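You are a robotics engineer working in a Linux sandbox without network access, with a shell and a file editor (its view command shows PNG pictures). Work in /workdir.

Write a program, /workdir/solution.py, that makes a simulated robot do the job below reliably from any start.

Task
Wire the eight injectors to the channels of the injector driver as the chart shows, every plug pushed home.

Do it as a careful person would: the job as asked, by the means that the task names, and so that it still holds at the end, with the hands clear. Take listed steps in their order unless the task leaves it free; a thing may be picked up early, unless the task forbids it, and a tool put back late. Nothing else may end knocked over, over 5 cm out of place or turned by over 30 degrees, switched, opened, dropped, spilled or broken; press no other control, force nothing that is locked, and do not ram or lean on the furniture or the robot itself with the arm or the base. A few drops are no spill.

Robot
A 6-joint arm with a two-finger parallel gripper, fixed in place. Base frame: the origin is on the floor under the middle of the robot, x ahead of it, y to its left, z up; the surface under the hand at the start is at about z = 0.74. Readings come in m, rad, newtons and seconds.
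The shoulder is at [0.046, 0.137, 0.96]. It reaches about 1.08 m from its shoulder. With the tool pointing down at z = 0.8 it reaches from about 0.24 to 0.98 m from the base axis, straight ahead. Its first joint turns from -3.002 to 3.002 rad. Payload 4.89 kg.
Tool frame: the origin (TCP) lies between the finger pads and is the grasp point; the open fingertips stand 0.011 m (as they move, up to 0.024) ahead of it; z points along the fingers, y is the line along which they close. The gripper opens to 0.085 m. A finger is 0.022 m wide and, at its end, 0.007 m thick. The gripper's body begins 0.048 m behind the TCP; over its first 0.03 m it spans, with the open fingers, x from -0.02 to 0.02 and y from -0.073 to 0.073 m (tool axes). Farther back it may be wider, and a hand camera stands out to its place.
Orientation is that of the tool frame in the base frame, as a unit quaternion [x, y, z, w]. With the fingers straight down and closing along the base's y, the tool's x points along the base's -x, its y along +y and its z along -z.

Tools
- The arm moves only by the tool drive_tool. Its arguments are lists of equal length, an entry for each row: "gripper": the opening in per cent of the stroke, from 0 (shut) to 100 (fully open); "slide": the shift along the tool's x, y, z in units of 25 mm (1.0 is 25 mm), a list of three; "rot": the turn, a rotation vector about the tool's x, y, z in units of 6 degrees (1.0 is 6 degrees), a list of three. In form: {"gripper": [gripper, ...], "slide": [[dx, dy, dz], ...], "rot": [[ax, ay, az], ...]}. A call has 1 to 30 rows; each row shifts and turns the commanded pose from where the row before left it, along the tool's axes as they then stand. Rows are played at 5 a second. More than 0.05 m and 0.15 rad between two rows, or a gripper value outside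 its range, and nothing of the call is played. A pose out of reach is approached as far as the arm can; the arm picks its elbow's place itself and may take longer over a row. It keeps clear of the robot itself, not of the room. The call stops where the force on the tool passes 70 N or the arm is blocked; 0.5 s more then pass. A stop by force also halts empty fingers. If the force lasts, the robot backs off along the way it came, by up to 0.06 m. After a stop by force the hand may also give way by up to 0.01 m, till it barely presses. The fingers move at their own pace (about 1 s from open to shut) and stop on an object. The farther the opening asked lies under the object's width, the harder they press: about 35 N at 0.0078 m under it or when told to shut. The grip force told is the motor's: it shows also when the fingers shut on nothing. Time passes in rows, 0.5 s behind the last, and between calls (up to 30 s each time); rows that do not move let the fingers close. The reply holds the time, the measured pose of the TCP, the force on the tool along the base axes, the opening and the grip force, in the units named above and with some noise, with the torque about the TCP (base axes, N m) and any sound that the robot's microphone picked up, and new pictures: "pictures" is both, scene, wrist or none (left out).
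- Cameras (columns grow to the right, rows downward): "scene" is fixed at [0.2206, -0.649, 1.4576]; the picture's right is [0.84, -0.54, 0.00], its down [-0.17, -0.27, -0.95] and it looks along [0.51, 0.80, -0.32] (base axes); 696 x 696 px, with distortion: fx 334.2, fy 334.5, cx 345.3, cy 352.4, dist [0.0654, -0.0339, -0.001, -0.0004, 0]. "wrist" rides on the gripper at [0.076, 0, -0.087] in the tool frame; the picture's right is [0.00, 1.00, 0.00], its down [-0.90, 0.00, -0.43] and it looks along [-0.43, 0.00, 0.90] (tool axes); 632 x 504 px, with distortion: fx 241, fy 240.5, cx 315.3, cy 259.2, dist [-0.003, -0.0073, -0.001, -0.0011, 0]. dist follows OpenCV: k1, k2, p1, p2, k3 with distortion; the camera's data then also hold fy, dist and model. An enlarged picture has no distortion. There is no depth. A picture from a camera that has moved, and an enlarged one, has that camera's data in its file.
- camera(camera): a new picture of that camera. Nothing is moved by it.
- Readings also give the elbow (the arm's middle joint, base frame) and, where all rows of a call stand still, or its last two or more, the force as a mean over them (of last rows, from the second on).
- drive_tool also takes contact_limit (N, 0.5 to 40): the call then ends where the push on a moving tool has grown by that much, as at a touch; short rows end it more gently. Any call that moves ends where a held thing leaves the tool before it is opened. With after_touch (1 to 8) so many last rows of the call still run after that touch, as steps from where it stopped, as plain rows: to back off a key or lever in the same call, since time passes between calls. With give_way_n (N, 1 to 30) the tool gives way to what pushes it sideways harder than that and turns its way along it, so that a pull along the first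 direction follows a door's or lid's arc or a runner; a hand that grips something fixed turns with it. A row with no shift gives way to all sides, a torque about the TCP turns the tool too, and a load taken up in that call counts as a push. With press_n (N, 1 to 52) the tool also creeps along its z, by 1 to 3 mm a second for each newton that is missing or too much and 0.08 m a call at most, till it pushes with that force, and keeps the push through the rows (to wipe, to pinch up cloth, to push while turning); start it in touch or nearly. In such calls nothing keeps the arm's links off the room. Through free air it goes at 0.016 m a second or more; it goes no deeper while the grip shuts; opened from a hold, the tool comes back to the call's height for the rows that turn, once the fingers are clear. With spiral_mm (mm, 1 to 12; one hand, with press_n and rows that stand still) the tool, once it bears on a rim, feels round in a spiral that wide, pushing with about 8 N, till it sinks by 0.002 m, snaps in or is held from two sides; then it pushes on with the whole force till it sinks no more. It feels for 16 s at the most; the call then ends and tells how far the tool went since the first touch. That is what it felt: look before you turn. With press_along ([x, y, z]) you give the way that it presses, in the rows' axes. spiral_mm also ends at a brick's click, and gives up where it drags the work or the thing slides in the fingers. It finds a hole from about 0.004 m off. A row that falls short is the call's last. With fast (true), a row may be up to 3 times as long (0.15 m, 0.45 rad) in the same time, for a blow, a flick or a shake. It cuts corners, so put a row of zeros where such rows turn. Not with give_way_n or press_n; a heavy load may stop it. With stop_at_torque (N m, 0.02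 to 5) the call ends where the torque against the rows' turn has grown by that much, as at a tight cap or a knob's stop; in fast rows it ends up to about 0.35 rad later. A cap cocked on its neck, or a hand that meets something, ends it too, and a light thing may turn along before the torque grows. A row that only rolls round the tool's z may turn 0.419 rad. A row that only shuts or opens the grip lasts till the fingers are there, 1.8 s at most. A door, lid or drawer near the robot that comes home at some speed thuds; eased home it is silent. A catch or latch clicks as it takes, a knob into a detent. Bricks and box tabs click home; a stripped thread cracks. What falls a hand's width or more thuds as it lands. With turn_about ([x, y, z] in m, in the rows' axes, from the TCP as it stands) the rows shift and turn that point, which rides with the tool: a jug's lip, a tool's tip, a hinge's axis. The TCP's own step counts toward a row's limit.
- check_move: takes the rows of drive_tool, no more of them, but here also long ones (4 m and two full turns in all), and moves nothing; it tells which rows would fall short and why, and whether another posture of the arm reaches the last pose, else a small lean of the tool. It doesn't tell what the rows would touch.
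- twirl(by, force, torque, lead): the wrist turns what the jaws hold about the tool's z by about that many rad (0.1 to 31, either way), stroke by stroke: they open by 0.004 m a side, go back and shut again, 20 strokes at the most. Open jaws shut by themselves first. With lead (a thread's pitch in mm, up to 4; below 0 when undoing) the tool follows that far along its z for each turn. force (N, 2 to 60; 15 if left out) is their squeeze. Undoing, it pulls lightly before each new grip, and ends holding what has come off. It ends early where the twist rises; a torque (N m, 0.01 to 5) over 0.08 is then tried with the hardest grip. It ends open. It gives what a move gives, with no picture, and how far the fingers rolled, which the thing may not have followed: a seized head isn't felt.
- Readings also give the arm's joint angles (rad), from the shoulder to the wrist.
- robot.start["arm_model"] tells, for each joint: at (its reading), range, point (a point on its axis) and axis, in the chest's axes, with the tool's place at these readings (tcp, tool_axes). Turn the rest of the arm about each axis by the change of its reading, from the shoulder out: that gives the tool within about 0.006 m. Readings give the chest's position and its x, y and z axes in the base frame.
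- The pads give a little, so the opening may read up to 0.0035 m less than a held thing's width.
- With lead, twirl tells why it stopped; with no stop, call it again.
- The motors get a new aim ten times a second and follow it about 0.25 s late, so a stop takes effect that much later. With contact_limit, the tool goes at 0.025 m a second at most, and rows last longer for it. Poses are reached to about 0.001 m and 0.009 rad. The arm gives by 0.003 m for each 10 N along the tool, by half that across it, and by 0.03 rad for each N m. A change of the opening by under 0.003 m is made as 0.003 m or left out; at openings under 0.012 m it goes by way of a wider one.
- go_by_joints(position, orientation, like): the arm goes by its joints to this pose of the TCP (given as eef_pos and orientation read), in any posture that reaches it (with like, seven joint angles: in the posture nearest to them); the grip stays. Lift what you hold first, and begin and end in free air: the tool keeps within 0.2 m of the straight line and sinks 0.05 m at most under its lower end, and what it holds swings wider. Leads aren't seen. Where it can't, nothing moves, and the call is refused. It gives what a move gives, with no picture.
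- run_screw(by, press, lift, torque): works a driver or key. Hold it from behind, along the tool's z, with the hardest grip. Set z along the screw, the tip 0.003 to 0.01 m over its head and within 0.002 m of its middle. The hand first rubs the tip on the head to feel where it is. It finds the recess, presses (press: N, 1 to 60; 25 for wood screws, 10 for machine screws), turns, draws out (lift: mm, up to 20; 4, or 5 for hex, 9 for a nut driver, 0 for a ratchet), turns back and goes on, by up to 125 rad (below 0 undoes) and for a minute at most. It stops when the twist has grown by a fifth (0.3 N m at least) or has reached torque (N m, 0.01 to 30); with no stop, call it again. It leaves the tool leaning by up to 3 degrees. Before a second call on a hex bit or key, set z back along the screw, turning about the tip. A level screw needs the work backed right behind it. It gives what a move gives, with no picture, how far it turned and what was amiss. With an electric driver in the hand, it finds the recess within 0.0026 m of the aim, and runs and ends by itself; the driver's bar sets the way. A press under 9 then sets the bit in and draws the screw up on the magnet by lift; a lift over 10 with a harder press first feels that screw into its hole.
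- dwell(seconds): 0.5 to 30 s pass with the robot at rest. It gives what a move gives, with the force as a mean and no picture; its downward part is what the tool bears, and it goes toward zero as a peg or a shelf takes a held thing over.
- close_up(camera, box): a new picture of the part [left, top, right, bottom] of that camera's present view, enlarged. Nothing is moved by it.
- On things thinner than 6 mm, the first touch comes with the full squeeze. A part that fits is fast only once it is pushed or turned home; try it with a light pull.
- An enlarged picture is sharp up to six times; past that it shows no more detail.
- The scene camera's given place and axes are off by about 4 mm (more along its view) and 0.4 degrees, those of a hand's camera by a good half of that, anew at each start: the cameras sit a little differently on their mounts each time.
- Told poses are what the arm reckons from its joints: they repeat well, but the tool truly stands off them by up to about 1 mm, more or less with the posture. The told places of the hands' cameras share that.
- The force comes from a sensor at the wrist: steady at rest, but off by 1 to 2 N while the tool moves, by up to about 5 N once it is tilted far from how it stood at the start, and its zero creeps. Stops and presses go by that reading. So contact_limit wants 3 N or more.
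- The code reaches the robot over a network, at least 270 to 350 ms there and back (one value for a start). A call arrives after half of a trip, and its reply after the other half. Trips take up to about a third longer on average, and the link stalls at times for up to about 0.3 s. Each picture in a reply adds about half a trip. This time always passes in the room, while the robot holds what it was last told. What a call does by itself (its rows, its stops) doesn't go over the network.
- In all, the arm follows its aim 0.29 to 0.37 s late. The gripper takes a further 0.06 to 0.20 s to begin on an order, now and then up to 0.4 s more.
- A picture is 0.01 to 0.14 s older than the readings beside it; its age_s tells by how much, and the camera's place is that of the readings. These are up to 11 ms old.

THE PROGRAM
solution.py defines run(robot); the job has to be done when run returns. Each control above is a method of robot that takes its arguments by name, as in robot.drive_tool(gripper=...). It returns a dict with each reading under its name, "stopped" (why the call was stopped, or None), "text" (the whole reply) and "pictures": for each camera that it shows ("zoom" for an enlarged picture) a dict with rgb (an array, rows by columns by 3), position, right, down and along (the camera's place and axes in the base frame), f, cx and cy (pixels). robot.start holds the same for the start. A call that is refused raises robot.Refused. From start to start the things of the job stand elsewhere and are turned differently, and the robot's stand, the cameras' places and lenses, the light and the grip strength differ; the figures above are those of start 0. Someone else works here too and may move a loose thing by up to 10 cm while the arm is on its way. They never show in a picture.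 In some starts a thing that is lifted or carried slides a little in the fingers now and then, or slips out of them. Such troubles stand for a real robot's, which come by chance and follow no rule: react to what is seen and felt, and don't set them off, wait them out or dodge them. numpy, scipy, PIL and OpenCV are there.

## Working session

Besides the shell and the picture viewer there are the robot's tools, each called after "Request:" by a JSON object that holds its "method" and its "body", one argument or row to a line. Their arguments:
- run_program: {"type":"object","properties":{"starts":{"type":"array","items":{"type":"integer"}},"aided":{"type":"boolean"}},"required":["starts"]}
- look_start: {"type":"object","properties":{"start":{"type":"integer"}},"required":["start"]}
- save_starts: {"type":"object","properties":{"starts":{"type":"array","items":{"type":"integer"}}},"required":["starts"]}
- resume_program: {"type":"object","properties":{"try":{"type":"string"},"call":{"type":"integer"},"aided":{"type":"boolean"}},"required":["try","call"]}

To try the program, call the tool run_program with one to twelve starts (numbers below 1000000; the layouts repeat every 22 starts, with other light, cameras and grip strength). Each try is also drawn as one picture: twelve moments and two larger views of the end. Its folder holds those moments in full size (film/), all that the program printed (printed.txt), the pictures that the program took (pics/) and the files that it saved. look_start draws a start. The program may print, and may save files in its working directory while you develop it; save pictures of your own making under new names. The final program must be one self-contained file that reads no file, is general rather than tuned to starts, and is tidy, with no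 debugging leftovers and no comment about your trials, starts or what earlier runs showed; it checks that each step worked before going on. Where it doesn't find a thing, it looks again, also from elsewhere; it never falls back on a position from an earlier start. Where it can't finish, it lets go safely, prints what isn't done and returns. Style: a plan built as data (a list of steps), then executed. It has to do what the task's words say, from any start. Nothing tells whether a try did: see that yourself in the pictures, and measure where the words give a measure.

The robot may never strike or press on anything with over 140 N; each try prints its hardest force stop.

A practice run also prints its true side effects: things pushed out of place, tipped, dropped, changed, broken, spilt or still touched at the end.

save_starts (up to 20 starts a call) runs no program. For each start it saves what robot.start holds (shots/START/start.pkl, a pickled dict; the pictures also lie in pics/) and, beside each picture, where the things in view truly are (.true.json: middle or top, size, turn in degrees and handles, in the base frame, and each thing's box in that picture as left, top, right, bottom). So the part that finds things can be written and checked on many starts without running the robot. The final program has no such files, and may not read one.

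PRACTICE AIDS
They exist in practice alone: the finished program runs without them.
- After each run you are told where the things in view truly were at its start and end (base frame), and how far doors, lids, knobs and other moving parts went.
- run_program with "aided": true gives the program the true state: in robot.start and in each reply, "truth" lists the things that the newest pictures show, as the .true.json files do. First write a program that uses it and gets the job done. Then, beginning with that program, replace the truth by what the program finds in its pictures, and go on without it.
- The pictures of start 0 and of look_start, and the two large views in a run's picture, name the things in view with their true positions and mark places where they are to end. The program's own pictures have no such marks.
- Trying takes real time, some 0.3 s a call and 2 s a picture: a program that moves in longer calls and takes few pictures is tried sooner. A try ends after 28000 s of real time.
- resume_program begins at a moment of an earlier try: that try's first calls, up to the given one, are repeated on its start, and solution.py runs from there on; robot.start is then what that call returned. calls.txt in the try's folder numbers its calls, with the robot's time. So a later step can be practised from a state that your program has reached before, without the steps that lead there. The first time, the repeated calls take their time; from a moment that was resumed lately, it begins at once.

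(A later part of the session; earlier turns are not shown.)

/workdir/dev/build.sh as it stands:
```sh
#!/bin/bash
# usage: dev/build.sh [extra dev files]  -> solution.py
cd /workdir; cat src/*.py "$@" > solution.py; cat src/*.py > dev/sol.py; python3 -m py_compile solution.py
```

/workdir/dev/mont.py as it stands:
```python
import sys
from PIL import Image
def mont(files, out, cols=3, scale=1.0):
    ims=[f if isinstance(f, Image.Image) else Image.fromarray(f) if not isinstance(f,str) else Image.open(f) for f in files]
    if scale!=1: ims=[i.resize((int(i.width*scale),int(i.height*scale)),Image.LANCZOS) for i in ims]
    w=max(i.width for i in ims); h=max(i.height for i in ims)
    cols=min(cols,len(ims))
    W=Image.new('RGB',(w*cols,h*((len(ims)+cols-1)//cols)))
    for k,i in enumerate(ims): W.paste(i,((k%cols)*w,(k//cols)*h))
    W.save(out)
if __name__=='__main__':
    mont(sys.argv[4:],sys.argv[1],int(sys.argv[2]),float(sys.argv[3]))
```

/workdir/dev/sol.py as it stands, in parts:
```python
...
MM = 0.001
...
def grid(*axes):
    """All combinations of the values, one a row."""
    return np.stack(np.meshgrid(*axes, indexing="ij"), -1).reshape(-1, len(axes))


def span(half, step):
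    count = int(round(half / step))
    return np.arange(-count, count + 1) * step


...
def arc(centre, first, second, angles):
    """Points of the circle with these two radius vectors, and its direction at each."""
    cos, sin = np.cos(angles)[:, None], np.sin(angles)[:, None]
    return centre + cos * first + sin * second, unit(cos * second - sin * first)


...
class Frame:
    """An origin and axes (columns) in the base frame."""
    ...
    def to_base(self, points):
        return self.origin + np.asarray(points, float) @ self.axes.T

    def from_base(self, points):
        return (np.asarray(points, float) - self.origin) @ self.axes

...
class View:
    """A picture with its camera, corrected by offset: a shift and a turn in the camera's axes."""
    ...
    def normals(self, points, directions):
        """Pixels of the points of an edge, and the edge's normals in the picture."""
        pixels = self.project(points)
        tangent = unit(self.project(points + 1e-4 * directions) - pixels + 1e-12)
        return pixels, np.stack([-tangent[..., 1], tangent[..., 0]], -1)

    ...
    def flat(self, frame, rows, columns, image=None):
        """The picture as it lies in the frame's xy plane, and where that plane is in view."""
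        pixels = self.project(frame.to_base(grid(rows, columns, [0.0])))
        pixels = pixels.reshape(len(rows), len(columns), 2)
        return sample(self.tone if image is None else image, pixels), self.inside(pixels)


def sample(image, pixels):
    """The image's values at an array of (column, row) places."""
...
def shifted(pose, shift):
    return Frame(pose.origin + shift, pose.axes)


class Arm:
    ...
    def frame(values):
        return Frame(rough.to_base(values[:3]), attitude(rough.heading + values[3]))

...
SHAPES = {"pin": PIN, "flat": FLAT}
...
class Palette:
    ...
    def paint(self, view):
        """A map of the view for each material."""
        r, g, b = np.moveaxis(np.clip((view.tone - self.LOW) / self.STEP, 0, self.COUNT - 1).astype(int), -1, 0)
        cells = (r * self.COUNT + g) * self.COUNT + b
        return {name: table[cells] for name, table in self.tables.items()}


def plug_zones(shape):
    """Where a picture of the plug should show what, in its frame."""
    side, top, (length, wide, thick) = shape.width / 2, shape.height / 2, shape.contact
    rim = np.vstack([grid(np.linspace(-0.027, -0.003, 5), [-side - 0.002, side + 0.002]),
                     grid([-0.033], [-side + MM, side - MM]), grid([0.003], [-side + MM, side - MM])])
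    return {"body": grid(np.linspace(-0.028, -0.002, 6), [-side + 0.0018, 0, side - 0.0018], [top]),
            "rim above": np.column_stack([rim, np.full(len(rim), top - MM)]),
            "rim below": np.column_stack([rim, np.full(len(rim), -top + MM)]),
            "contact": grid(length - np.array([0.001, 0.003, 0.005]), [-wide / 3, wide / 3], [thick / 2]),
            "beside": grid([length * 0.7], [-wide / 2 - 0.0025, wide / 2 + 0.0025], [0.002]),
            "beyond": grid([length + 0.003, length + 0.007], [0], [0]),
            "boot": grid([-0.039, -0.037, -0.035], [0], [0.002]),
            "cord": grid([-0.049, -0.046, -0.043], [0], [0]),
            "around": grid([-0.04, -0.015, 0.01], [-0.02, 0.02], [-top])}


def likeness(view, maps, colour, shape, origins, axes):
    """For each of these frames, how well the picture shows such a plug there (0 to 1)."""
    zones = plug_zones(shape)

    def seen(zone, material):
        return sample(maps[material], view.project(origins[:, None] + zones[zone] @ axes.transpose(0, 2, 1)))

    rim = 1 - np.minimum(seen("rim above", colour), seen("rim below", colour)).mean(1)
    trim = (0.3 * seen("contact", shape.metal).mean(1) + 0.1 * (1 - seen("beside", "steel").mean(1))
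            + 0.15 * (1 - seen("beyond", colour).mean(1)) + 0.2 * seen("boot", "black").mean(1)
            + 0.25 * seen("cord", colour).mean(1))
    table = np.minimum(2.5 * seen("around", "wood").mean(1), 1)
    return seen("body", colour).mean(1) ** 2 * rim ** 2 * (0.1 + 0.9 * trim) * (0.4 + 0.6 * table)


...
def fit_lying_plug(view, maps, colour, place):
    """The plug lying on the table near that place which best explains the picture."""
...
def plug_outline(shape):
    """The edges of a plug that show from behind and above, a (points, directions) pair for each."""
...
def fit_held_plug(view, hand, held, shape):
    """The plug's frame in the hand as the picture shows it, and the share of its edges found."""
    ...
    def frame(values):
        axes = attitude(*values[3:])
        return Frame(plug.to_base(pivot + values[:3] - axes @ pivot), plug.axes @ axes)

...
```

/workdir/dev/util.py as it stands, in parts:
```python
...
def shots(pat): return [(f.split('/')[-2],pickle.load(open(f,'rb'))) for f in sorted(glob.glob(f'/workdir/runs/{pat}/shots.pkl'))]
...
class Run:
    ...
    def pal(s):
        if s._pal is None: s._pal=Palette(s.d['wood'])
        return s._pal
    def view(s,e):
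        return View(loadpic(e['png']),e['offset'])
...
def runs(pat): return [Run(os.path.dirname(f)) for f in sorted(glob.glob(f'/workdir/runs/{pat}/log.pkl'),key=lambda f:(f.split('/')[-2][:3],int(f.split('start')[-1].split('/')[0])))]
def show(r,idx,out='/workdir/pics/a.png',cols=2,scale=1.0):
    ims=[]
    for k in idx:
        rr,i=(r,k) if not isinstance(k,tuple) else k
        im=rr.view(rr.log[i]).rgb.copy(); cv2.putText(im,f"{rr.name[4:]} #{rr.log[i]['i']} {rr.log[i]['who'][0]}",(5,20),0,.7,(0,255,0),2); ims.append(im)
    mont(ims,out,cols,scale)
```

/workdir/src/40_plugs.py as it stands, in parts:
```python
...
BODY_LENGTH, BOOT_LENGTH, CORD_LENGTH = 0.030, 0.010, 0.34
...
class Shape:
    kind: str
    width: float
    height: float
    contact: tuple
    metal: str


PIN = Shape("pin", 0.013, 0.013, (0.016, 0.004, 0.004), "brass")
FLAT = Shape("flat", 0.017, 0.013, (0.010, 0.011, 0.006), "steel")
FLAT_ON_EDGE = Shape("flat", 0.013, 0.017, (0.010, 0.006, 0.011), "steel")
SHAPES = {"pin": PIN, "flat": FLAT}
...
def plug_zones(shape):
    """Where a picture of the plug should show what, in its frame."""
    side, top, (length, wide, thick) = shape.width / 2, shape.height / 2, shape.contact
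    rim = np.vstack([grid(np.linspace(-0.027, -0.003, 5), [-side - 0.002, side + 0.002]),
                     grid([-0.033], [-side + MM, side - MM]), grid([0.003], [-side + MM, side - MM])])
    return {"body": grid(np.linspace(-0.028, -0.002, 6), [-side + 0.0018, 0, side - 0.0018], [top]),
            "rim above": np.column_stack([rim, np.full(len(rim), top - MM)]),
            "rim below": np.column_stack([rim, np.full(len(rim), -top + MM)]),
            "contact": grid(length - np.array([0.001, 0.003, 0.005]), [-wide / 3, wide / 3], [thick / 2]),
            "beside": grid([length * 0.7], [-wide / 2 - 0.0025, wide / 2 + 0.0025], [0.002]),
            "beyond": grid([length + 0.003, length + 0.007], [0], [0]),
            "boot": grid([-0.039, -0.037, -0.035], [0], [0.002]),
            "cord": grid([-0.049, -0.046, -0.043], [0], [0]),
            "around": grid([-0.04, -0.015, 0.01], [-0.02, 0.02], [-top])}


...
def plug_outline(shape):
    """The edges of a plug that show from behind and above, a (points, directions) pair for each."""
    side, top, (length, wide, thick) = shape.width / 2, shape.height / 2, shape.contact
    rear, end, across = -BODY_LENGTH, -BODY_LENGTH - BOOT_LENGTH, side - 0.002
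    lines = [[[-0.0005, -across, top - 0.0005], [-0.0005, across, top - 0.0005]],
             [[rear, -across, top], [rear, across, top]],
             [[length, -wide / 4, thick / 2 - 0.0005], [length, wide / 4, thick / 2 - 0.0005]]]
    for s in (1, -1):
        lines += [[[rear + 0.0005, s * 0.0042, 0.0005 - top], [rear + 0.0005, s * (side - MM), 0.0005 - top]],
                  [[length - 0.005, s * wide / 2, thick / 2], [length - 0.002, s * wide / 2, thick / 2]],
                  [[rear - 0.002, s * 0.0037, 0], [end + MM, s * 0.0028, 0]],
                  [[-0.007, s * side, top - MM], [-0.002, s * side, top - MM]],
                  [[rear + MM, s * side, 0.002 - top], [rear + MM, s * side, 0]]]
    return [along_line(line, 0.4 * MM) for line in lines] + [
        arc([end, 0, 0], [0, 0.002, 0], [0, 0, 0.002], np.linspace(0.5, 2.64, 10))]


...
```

View /workdir/pics/a.png

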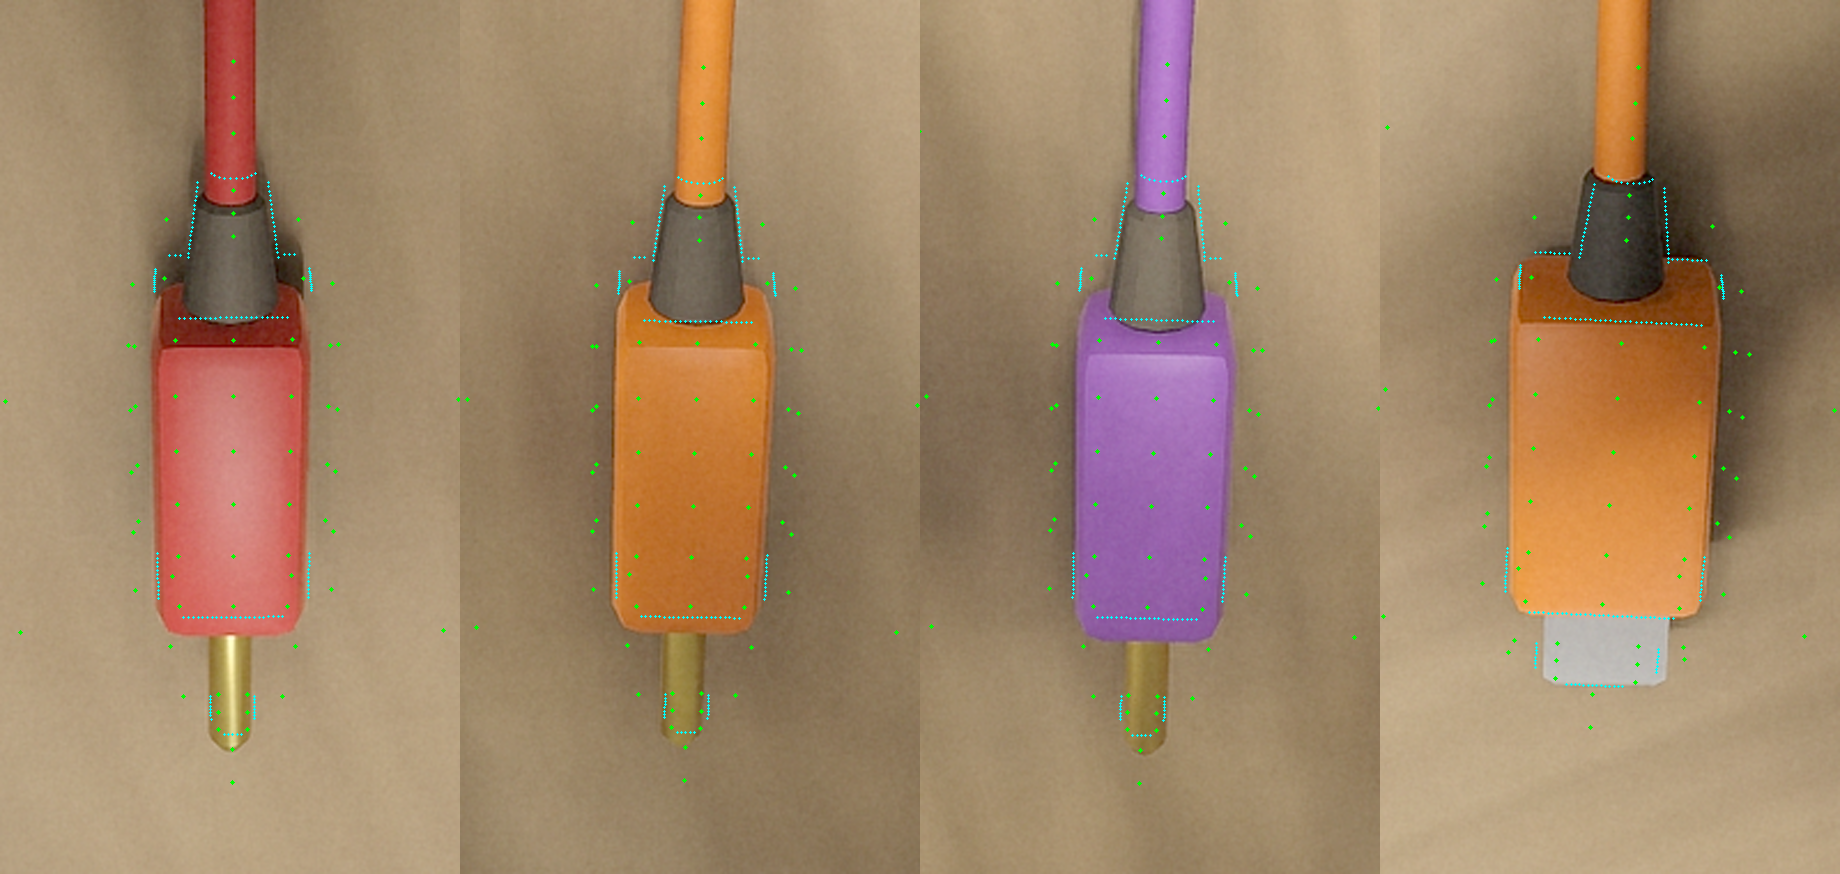

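```bash
cd /workdir && cat > dev/t_held.py <<'EOF'
from util import *
import sol
res={'pin':[],'flat':[]}; out={'pin':[],'flat':[]}; dl={'pin':[],'flat':[]}
newz=sol.plug_zones
def oldz(shape):
    z=newz(shape); side,top=shape.width/2,shape.height/2
    rim = np.vstack([grid(np.linspace(-0.027, -0.003, 5), [-side - 0.002, side + 0.002]), grid([-0.033], [-side + MM, side - MM]), grid([0.003], [-side + MM, side - MM])])
    z["rim above"]=np.column_stack([rim, np.full(len(rim), top - MM)]); z["rim below"]=np.column_stack([rim, np.full(len(rim), -top + MM)]); return z
for r in runs(sys.argv[1]):
    for e in r.log:
        if 'held' not in e: continue
        v=r.view(e); hand=Frame(*e['pose']); held=Frame(*e['held']); sh=SHAPES[e['kind']]
        if r.name<'015':
            e0=r.log[e['i']-1]; v0=r.view(e0); m=r.pal.paint(v0)
            sol.plug_zones=oldz; a=fit_lying_plug(v0,m,e['colour'],np.array(e0['points'])); sol.plug_zones=newz; b=fit_lying_plug(v0,m,e['colour'],np.array(e0['points']))
            dx=a.frame.from_base(b.frame.origin)[0]; held=shifted(held,dx*held.ahead); dl[e['kind']].append((dx*1e3,b.score-a.score))
        t=time.time(); f,q=fit_held_plug(v,hand,held,sh)
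        tip=f.to_base([sh.contact[0],0,0]); d=held.from_base(tip)-[sh.contact[0],0,0]
        ang=Rotation.from_matrix(held.axes.T@f.axes).as_euler('ZYX',degrees=True)
        row=[]
        for P,D in plug_outline(sh):
            px,n=v.normals(hand.to_base(f.to_base(P)),D@f.axes.T@hand.axes.T); st=span(7,.25)
            pr=sample(v.smooth,px[:,None]+st[:,None]*n[:,None]).mean(0); g=np.linalg.norm(np.gradient(pr,axis=0),axis=1)*np.exp(-(st/7)**2)
            row.append(st[g.argmax()])
        res[e['kind']].append(row); out[e['kind']].append(np.r_[d*1e3,ang])
        if len(sys.argv)>2: print(r.name,e['i'],e['kind'],e['colour'],(d*1e3).round(1),ang.round(1),round(q,2),round(time.time()-t,2))
for k in res:
    A=np.array(res[k]); print(k,len(A),np.round(dl[k],2).T); print(' med',np.median(A,0).round(1)); print(' mad',np.median(np.abs(A-np.median(A,0)),0).round(1))
    O=np.array(out[k]); print(' pose med',np.median(O,0).round(2),'mad',np.median(np.abs(O-np.median(O,0)),0).round(2))
EOF
python3 - <<'EOF'
import re
p='/workdir/src/40_plugs.py'; s=open(p).read()
s=s.replace("grid([-0.033], [-side + MM, side - MM]), grid([0.003], [-side + MM, side - MM])])","grid([-0.033], [-side + MM, side - MM]), grid([0.003], [-side + MM, side - MM])])")
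s=s.replace('''    rim = np.vstack([grid(np.linspace(-0.027, -0.003, 5), [-side - 0.002, side + 0.002]),
                     grid([-0.033], [-side + MM, side - MM]), grid([0.003], [-side + MM, side - MM])])
''','''    rim = np.vstack([grid(np.linspace(-0.027, -0.003, 5), [-side - 0.002, side + 0.002]),
                     grid([-0.0315, 0.002], [-side + 0.0015, side - 0.0015])])
''')
s=s.replace('''    rim = 1 - np.minimum(seen("rim above", colour), seen("rim below", colour)).mean(1)
''','''    rim = 1 - np.minimum(seen("rim above", colour), seen("rim below", colour)).mean(1)
''')
open(p,'w').write(s)
EOF
grep -n "rim" src/40_plugs.py
```

```text
71:    rim = np.vstack([grid(np.linspace(-0.027, -0.003, 5), [-side - 0.002, side + 0.002]),
74:            "rim above": np.column_stack([rim, np.full(len(rim), top - MM)]),
75:            "rim below": np.column_stack([rim, np.full(len(rim), -top + MM)]),
91:    rim = 1 - np.minimum(seen("rim above", colour), seen("rim below", colour)).mean(1)
92:    trim = (0.3 * seen("contact", shape.metal).mean(1) + 0.1 * (1 - seen("beside", "steel").mean(1))
96:    return seen("body", colour).mean(1) ** 2 * rim ** 2 * (0.1 + 0.9 * trim) * (0.4 + 0.6 * table)
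```

```bash
cd /workdir && python3 - <<'EOF'
p='/workdir/src/40_plugs.py'; s=open(p).read()
s=s.replace("grid([-0.0315, 0.002], [-side + 0.0015, side - 0.0015])])","grid([-0.031, 0.001], [-side + 0.002, side - 0.002])])")
s=s.replace('"contact": grid(length - np.array([0.001, 0.003, 0.005]), [-wide / 3, wide / 3], [thick / 2]),','"contact": grid(length - np.array([0.002, 0.0035, 0.005]), [-wide / 4, wide / 4], [thick / 2]),')
s=s.replace('"boot": grid([-0.039, -0.037, -0.035], [0], [0.002]),','"boot": grid([-0.039, -0.037, -0.035], [0], [0.003]),')
s=s.replace('''    side, top, (length, wide, thick) = shape.width / 2, shape.height / 2, shape.contact
    rear, end, across = -BODY_LENGTH, -BODY_LENGTH - BOOT_LENGTH, side - 0.002
    lines = [[[-0.0005, -across, top - 0.0005], [-0.0005, across, top - 0.0005]],
             [[rear, -across, top], [rear, across, top]],
             [[length, -wide / 4, thick / 2 - 0.0005], [length, wide / 4, thick / 2 - 0.0005]]]
    for s in (1, -1):
        lines += [[[rear + 0.0005, s * 0.0042, 0.0005 - top], [rear + 0.0005, s * (side - MM), 0.0005 - top]],
                  [[length - 0.005, s * wide / 2, thick / 2], [length - 0.002, s * wide / 2, thick / 2]],
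                  [[rear - 0.002, s * 0.0037, 0], [end + MM, s * 0.0028, 0]],
                  [[-0.007, s * side, top - MM], [-0.002, s * side, top - MM]],
                  [[rear + MM, s * side, 0.002 - top], [rear + MM, s * side, 0]]]
''','''    side, top, (length, wide, thick) = shape.width / 2 - shape.taper, shape.height / 2, shape.contact
    rear, end, across, bottom = -BODY_LENGTH, -BODY_LENGTH - BOOT_LENGTH, side - 0.002, 0.0005 + shape.taper - top
    lines = [[[-0.0005, -across, top - 0.0005], [-0.0005, across, top - 0.0005]],
             [[rear, -across, top], [rear, across, top]],
             [[length, -wide / 4, thick / 2 - 0.0005 - shape.taper], [length, wide / 4, thick / 2 - 0.0005 - shape.taper]]]
    for s in (1, -1):
        lines += [[[rear + 0.0005, s * 0.0042, bottom], [rear + 0.0005, s * (side - MM), bottom]],
                  [[length - 0.005, s * wide / 2, thick / 2], [length - 0.002, s * wide / 2, thick / 2]],
                  [[rear - 0.002, s * 0.0038, 0], [end + MM, s * 0.0029, 0]],
                  [[-0.007, s * side, top - MM], [-0.002, s * side, top - MM]],
                  [[rear + MM, s * side, 0.002 - top], [rear + MM, s * side, 0]]]
''')
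s=s.replace('''    contact: tuple
    metal: str
''','''    taper: float
    contact: tuple
    metal: str
''')
s=s.replace('0.013, 0.013, (0.016','0.013, 0.013, 0.0005, (0.016').replace('0.017, 0.013, (0.010','0.017, 0.013, 0.0001, (0.010').replace('0.013, 0.017, (0.010','0.013, 0.017, 0.0001, (0.010')
s=s.replace("arc([end, 0, 0], [0, 0.002, 0], [0, 0, 0.002], np.linspace(0.5, 2.64, 10))]","arc([end + 0.0004, 0, 0], [0, 0.002, 0], [0, 0, 0.002], np.linspace(0.5, 2.64, 10))]")
open(p,'w').write(s)
p='/workdir/dev/t_held.py'; s=open(p).read()
s=s.replace("""; return z""","""; length,wide,thick=shape.contact; z["contact"]=grid(length - np.array([0.001, 0.003, 0.005]), [-wide / 3, wide / 3], [thick / 2]); z["boot"]=grid([-0.039, -0.037, -0.035], [0], [0.002]); return z""")
open(p,'w').write(s)
EOF
dev/build.sh && python3 dev/t_held.py '014*' v
```

```text
014_start0 13 pin red [ 2.1 -0.3 -1.2] [-0.4  0.3 -0.2] 0.9 0.27
014_start0 20 flat red [ 0.2 -0.1  0.7] [ 0.1  0.5 -0.3] 0.9 0.34
014_start0 31 pin white [0.8 0.4 0.1] [0.3 1.2 0.8] 0.89 0.22
014_start0 35 flat white [-0.7 -0.4  0.9] [-0.2 -1.2 -0.1] 0.92 0.33
014_start0 44 pin orange [ 1.4  0.1 -1.2] [ 0.3  0.5 -0.4] 0.96 0.23
014_start0 48 flat orange [ 0.1 -0.   1.3] [-0.1 -1.6 -0.8] 0.94 0.33
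014_start0 54 pin purple [0.9 0.3 0.2] [0.4 1.3 0.1] 0.88 0.28
014_start0 58 flat purple [-0.9 -0.1  0.9] [ 0.1  0.5 -0.1] 0.93 0.33
014_start0 66 pin black [ 1.4  0.2 -0.2] [0.1 0.9 2.1] 0.89 0.3
014_start0 70 flat black [ 0.6 -0.1  0.6] [-0.1  0.4 -0.5] 0.97 0.38
014_start0 77 pin blue [ 1.1 -0.  -0.6] [-0.2  0.8  0.7] 0.89 0.23
014_start0 81 flat blue [ 0.7 -0.3  2.6] [-0.5  1.5 -2.6] 0.85 0.27
014_start4 13 pin red [ 1.3 -0.  -1.2] [-0.2  0.8 -0.3] 0.85 0.31
014_start4 17 flat red [ 0.8  0.4 -0.3] [ 0.5  0.7 -0.1] 0.9 0.32
014_start4 30 pin white [ 0.8  0.1 -1.1] [0.8 1.1 0.2] 0.83 0.22
014_start10 12 pin blue [ 3.2 -0.4 -1.9] [-0.4 -0.3 -0.1] 0.93 0.25
014_start10 16 flat blue [ 0.4 -0.1  0.1] [ 0.3 -0.4  0.5] 0.89 0.31
014_start10 27 pin white [-0.5  0.5 -0.8] [0.4 0.9 0.6] 0.87 0.22
014_start10 31 flat white [ 0.5 -0.1 -0.4] [-0.   0.4 -0.3] 0.96 0.27
014_start10 39 pin orange [ 0.1  0.3 -0.5] [0.5 0.6 0.1] 0.87 0.22
014_start10 44 flat orange [-0.7 -0.1  0.1] [-0.2  0.5 -0.2] 0.9 0.31
014_start10 50 pin purple [-1.7  0.2  0.1] [0.5 3.1 0.6] 0.78 0.24
014_start10 54 flat purple [-0.1 -0.3 -0.4] [-0.4  0.3 -4. ] 0.89 0.31
014_start10 62 pin black [ 1.8  0.3 -1.7] [0.5 0.3 0.4] 0.92 0.22
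014_start10 66 flat black [ 0.2 -0.1 -0.2] [-0.   0.5 -0. ] 0.93 0.32
pin 13 [[ 1.39  1.5   1.5   1.52  0.5   0.    0.88 -0.    1.5   2.48  1.51  0.55  0.5 ]
 [ 0.03  0.04  0.02  0.02 -0.01  0.07  0.04 -0.    0.05 -0.01  0.01 -0.01  0.03]]
 med [ 0.   0.2  3.5  1.   0.2  0.  -0.5  0.5 -1.  -1.   0.   1.5 -0.2  4. ]
 mad [0.2 0.2 0.8 0.5 0.5 0.  1.  0.8 0.8 1.  0.  0.5 0.5 0.5]
 pose med [ 1.07  0.17 -0.77  0.32  0.83  0.21] mad [0.36 0.13 0.45 0.18 0.35 0.38]
flat 12 [[ 1.    0.17 -0.11  0.51 -0.   -0.1   0.53 -0.4   0.05  0.59  0.01  0.51]
 [ 0.01 -0.    0.    0.   -0.    0.01  0.01 -0.    0.    0.01 -0.   -0.02]]
 med [ 0.   0.   0.   0.  -0.9  0.   0.5  0.  -0.5  0.4  0.  -0.6  0.   3.9]
 mad [0.  0.  0.2 0.  0.6 0.  0.2 0.1 0.2 0.4 0.  0.6 0.2 0.2]
 pose med [ 0.17 -0.1   0.33 -0.08  0.45 -0.22] mad [0.38 0.04 0.56 0.14 0.1  0.19]
```

```bash
cd /workdir && python3 - <<'EOF'
p='/workdir/src/40_plugs.py'; s=open(p).read()
s=s.replace("side, top, (length, wide, thick) = shape.width / 2 - shape.taper, shape.height / 2, shape.contact\n    rear, end, across, bottom = -BODY_LENGTH, -BODY_LENGTH - BOOT_LENGTH, side - 0.002, 0.0005 + shape.taper - top",
"side, top, (length, wide, thick) = shape.width / 2 - shape.taper, shape.height / 2 - shape.taper, shape.contact\n    rear, end, across, bottom = -BODY_LENGTH, -BODY_LENGTH - BOOT_LENGTH, side - 0.002, 0.0004 - top")
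s=s.replace("[[length, -wide / 4, thick / 2 - 0.0005 - shape.taper], [length, wide / 4, thick / 2 - 0.0005 - shape.taper]]]","[[length, -wide / 4, thick / 2 - 0.0005], [length, wide / 4, thick / 2 - 0.0005]]]")
s=s.replace("arc([end + 0.0004, 0, 0]","arc([end - 0.0003, 0, 0]")
s=s.replace("0.017, 0.013, 0.0001,","0.017, 0.013, 0.0,").replace("0.013, 0.017, 0.0001,","0.013, 0.017, 0.0,")
open(p,'w').write(s)
EOF
dev/build.sh && python3 dev/t_held.py '014*' v | awk 'NR>25 || /pin/'
```

```text
014_start0 13 pin red [ 0.1 -0.5  0.6] [-0.5  1.4 -0.1] 0.92 0.26
014_start0 31 pin white [-0.3  0.1  1.2] [-0.1  1.8 -0.2] 0.92 0.2
014_start0 44 pin orange [-0.4 -0.1  0.5] [ 0.3  1.5 -0.3] 0.92 0.33
014_start0 54 pin purple [0.5 0.2 1.1] [0.4 1.5 0.6] 0.94 0.22
014_start0 66 pin black [1.  0.2 0.6] [0.1 1.2 2.1] 0.88 0.25
014_start0 77 pin blue [ 0.4 -0.2  0.4] [-0.3  1.1 -0.1] 0.94 0.23
014_start4 13 pin red [ 0.2 -0.1  0. ] [-0.3  1.5  0.4] 0.88 0.26
014_start4 30 pin white [ 0.1  0.1 -0.1] [0.8 1.6 0.5] 0.84 0.22
014_start10 12 pin blue [0.4 0.1 0.4] [0.2 1.4 0.5] 0.9 0.24
014_start10 27 pin white [-1.1  0.1  0.1] [-0.   1.2 -0.6] 0.82 0.23
014_start10 39 pin orange [-0.5  0.3  0.1] [0.6 1.3 0.2] 0.94 0.22
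014_start10 50 pin purple [-2.6  0.3  1.1] [0.6 3.9 1.2] 0.79 0.23
014_start10 62 pin black [ 0.2 -0.1 -0.1] [-0.   1.3 -0.9] 0.86 0.22
pin 13 [[ 1.39  1.5   1.5   1.52  0.5   0.    0.88 -0.    1.5   2.48  1.51  0.55  0.5 ]
 [ 0.03  0.04  0.02  0.02 -0.01  0.07  0.04 -0.    0.05 -0.01  0.01 -0.01  0.03]]
 med [ 0.   0.   1.8  0.5  0.   0.  -1.   0.8 -1.  -1.   0.   0.2 -1.   1.8]
 mad [0.  0.  1.5 0.5 1.2 0.2 1.5 1.  0.5 1.  0.  0.8 0.8 0.2]
 pose med [0.11 0.1  0.41 0.07 1.44 0.18] mad [0.35 0.15 0.31 0.31 0.18 0.37]
flat 12 [[ 1.    0.17 -0.11  0.51 -0.   -0.1   0.53 -0.4   0.05  0.59  0.01  0.51]
 [ 0.01 -0.    0.    0.   -0.    0.01  0.01 -0.    0.    0.01 -0.   -0.02]]
 med [ 0.   0.  -0.6  0.2 -1.2  0.2  0.8  0.5 -0.5  0.1 -0.2 -0.9 -0.2  0. ]
 mad [0.  0.  0.4 0.2 0.5 0.  0.2 0.2 0.4 0.1 0.  0.5 0.2 0.1]
 pose med [ 0.68 -0.12 -0.07 -0.02  0.07 -0.2 ] mad [0.44 0.07 0.57 0.19 0.11 0.27]
```

```bash
cd /workdir && cat > dev/v2.py <<'EOF'
from util import *
ims=[]
for name,sh in shots('009*'):
    print(name, list(sh.keys()) if isinstance(sh,dict) else type(sh))
    break
print({k:(list(v.keys()) if isinstance(v,dict) else type(v)) for k,v in sh.items()})
EOF
python3 dev/v2.py; cat dev/survey2.py | head -60
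```

```text
009_start10 ['over', 'truth', 'rig', 'chart', 'chart_pose', 'inj', 'inj_pose', 'rings', 'rings_pose', 'fingers', 'fingers_pose', 'width', 'hand', 'left', 'left_pose', 'right', 'right_pose']
{'over': ['rgb', 'position', 'right', 'down', 'along', 'f', 'fy', 'cx', 'cy', 'dist'], 'truth': <class 'list'>, 'rig': <class 'tuple'>, 'chart': ['rgb', 'position', 'right', 'down', 'along', 'f', 'fy', 'cx', 'cy', 'dist'], 'chart_pose': <class 'tuple'>, 'inj': ['rgb', 'position', 'right', 'down', 'along', 'f', 'fy', 'cx', 'cy', 'dist'], 'inj_pose': <class 'tuple'>, 'rings': ['rgb', 'position', 'right', 'down', 'along', 'f', 'fy', 'cx', 'cy', 'dist'], 'rings_pose': <class 'tuple'>, 'fingers': ['rgb', 'position', 'right', 'down', 'along', 'f', 'fy', 'cx', 'cy', 'dist'], 'fingers_pose': <class 'tuple'>, 'width': <class 'float'>, 'hand': ['rgb', 'position', 'right', 'down', 'along', 'f', 'fy', 'cx', 'cy', 'dist'], 'left': ['rgb', 'position', 'right', 'down', 'along', 'f', 'fy', 'cx', 'cy', 'dist'], 'left_pose': <class 'tuple'>, 'right': ['rgb', 'position', 'right', 'down', 'along', 'f', 'fy', 'cx', 'cy', 'dist'], 'right_pose': <class 'tuple'>}
def run(robot):
    import pickle
    arm = Arm(robot); S = {}; deg = np.radians
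    az = np.clip(np.arctan2(*arm.pose.origin[1::-1]), -0.4, 0.4)
    arm.go(hand_pose(0.45*level(az) + 1.26*UP, az, deg(10)), rest=1, pictures='wrist')
    S['over'] = View(arm.reading['pictures']['wrist']); S['truth'] = arm.reading.get('truth')
    rig, q = spot_driver(S['over']); S['rig'] = rig
    print(rig.origin.round(3), np.degrees(rig.heading).round(), round(q, 2))
    def at(x, y, z, pitch, yaw=0): return hand_pose(rig.to_base([x, y, z]), rig.heading + deg(yaw), deg(pitch))
    def look(name, pts, m): S[name] = arm.look(rig.to_base(pts), m); S[name + '_pose'] = arm.pose
    arm.go(at(0.09, 0, 0.45, 42)); look('chart', [[0.22, -0.27, 0.02], [0.22, 0.27, 0.02], [0.36, -0.27, 0.34], [0.36, 0.27, 0.34]], 0.0)
    arm.go(at(0.0, 0, 0.25, 50)); look('inj', [[0.091, -0.161, 0.147], [0.091, 0.161, 0.147]], 0.025)
    arm.go(at(-0.08, 0, 0.15, 35)); look('rings', [[0, -0.161, 0.031], [0, 0.161, 0.031]], 0.03)
    arm.go(at(-0.14, 0, 0.12, 0))
    S['fingers'] = arm.look(arm.pose.to_base([[-0.011, -0.05, -0.011], [-0.011, 0.05, -0.011], [0.011, 0, 0.012]]), 0.008); S['fingers_pose'] = arm.pose; S['width'] = arm.width
    if robot.start['pictures']['scene']['position'][1] < 0:
        u, v = View(robot.start['pictures']['scene']).project(arm.pose.to_base([0, 0, 0.07]))
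        S['hand'] = View(robot.close_up(camera='scene', box=[int(u-60), int(v-60), int(u+60), int(v+60)])['pictures']['zoom'])
    for name, s in (('left', 1), ('right', -1)):
        pose = at(-0.02, s*0.27, 0.32, 10)
        while not arm.reaches(pose, 0.02): pose = hand_pose(pose.origin - 0.01*level(np.arctan2(*pose.origin[1::-1])), pose.heading, pose.pitch)
        arm.go(at(-0.08, s*0.1, 0.28, 10), pose); look(name, [[x, s*y, 0] for x in (-0.23, 0.24) for y in (0.12, 0.48)], 0)
    pickle.dump({k: (dict(rgb=v.rgb, position=v.eye, right=v.axes[:, 0], down=v.axes[:, 1], along=v.axes[:, 2], f=v.focal[0], fy=v.focal[1], cx=v.centre[0], cy=v.centre[1], dist=v.dist) if isinstance(v, View) else (v.origin, v.axes) if isinstance(v, Frame) else v) for k, v in S.items()}, open('shots.pkl', 'wb'))
```

```bash
cd /workdir && cat > dev/v2.py <<'EOF'
from util import *
ims=[]
for name,sh in shots('009*'):
    if 'left' not in sh: continue
    rig=Frame(*sh['rig'])
    row=[]
    for side,s in (('left',1),('right',-1)):
        v=View(sh[side])
        rows=np.arange(0.27,-0.27,-0.001); cols=(np.arange(0.48,0.12,-0.001) if s>0 else np.arange(-0.12,-0.48,-0.001))
        im,seen=v.flat(Frame(rig.to_base([0,0,0.004]),rig.axes),rows,cols,v.rgb)
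        im=np.ascontiguousarray(im*seen[...,None]); cv2.putText(im,name[4:]+side,(5,20),0,.6,(0,255,0),2); ims.append(im)
mont(ims,'pics/a.png',5,1.0)
EOF
python3 dev/v2.py
```

```text
(no output)
```

View /workdir/pics/a.png

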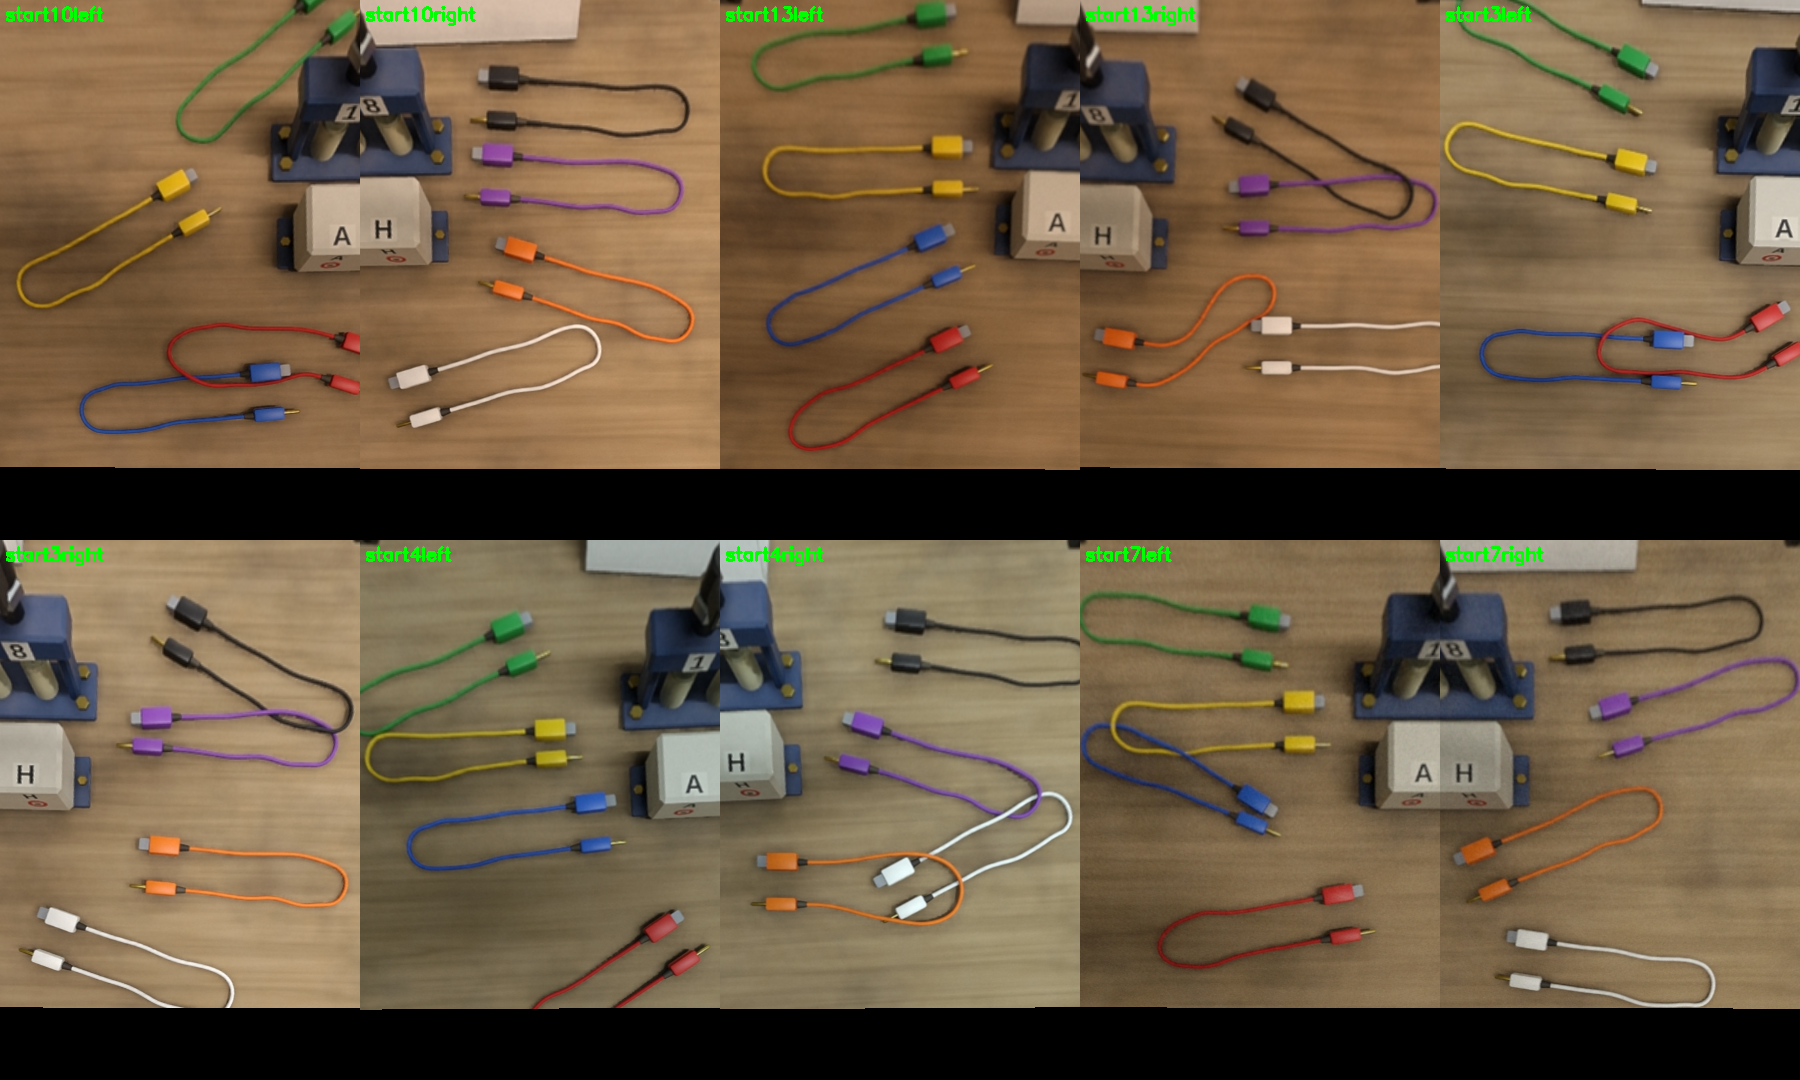

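```bash
cd /workdir && cat > dev/v3.py <<'EOF'
from util import *
idx=[]
for r in runs('014*'):
    l=[e['i'] for e in r.log if e['who'][0]=='view_from' and e['who'][1] in('search','run')]
    print(r.name,l)
    if r.name.endswith('t0'): idx+=[(r,i) for i in l[:15]]
show(None,idx,cols=5,scale=0.62)
EOF
python3 dev/v3.py
```

```text
014_start0 [5, 14, 17, 21, 32, 36, 45, 49, 55, 59, 62, 67, 71, 78, 83, 86, 89]
014_start4 [5, 14, 18, 31, 34, 37, 40]
014_start10 [5, 13, 17, 28, 32, 40, 45, 51, 55, 58, 63, 67, 71, 76, 80]
```

View /workdir/pics/a.png

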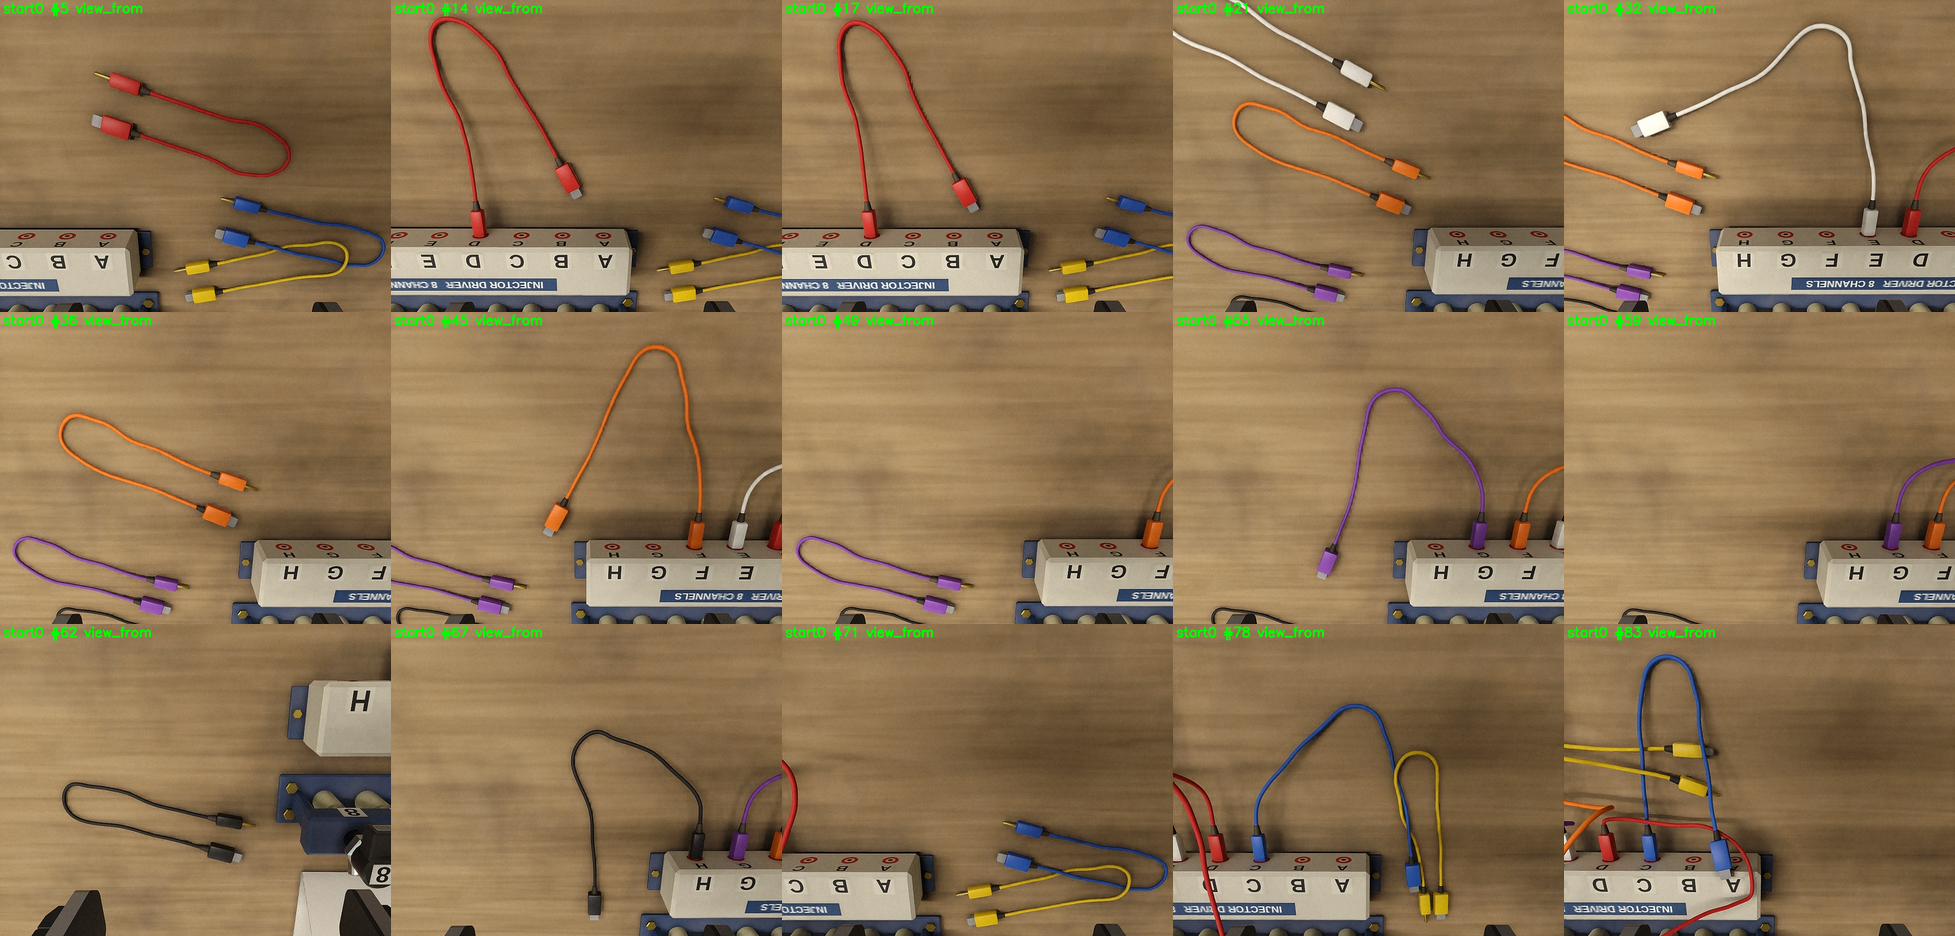

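```bash
cd /workdir && cat > dev/v3.py <<'EOF'
from util import *
a=runs('014_start4')[0]; b=runs('014_start10')[0]
print([(e['i'],e['who'][1]) for e in a.log[28:]])
show(None,[(a,18),(a,31),(a,33),(a,34),(a,36),(a,40),(b,5),(b,13),(b,17),(b,71),(b,76),(b,80)],cols=4,scale=0.76)
EOF
python3 dev/v3.py
```

```text
[(28, 'search'), (29, 'pick'), (30, 'connect'), (31, 'search'), (32, 'search'), (33, 'pick'), (34, 'search'), (35, 'search'), (36, 'pick'), (37, 'search'), (38, 'search'), (39, 'pick'), (40, 'run')]
```

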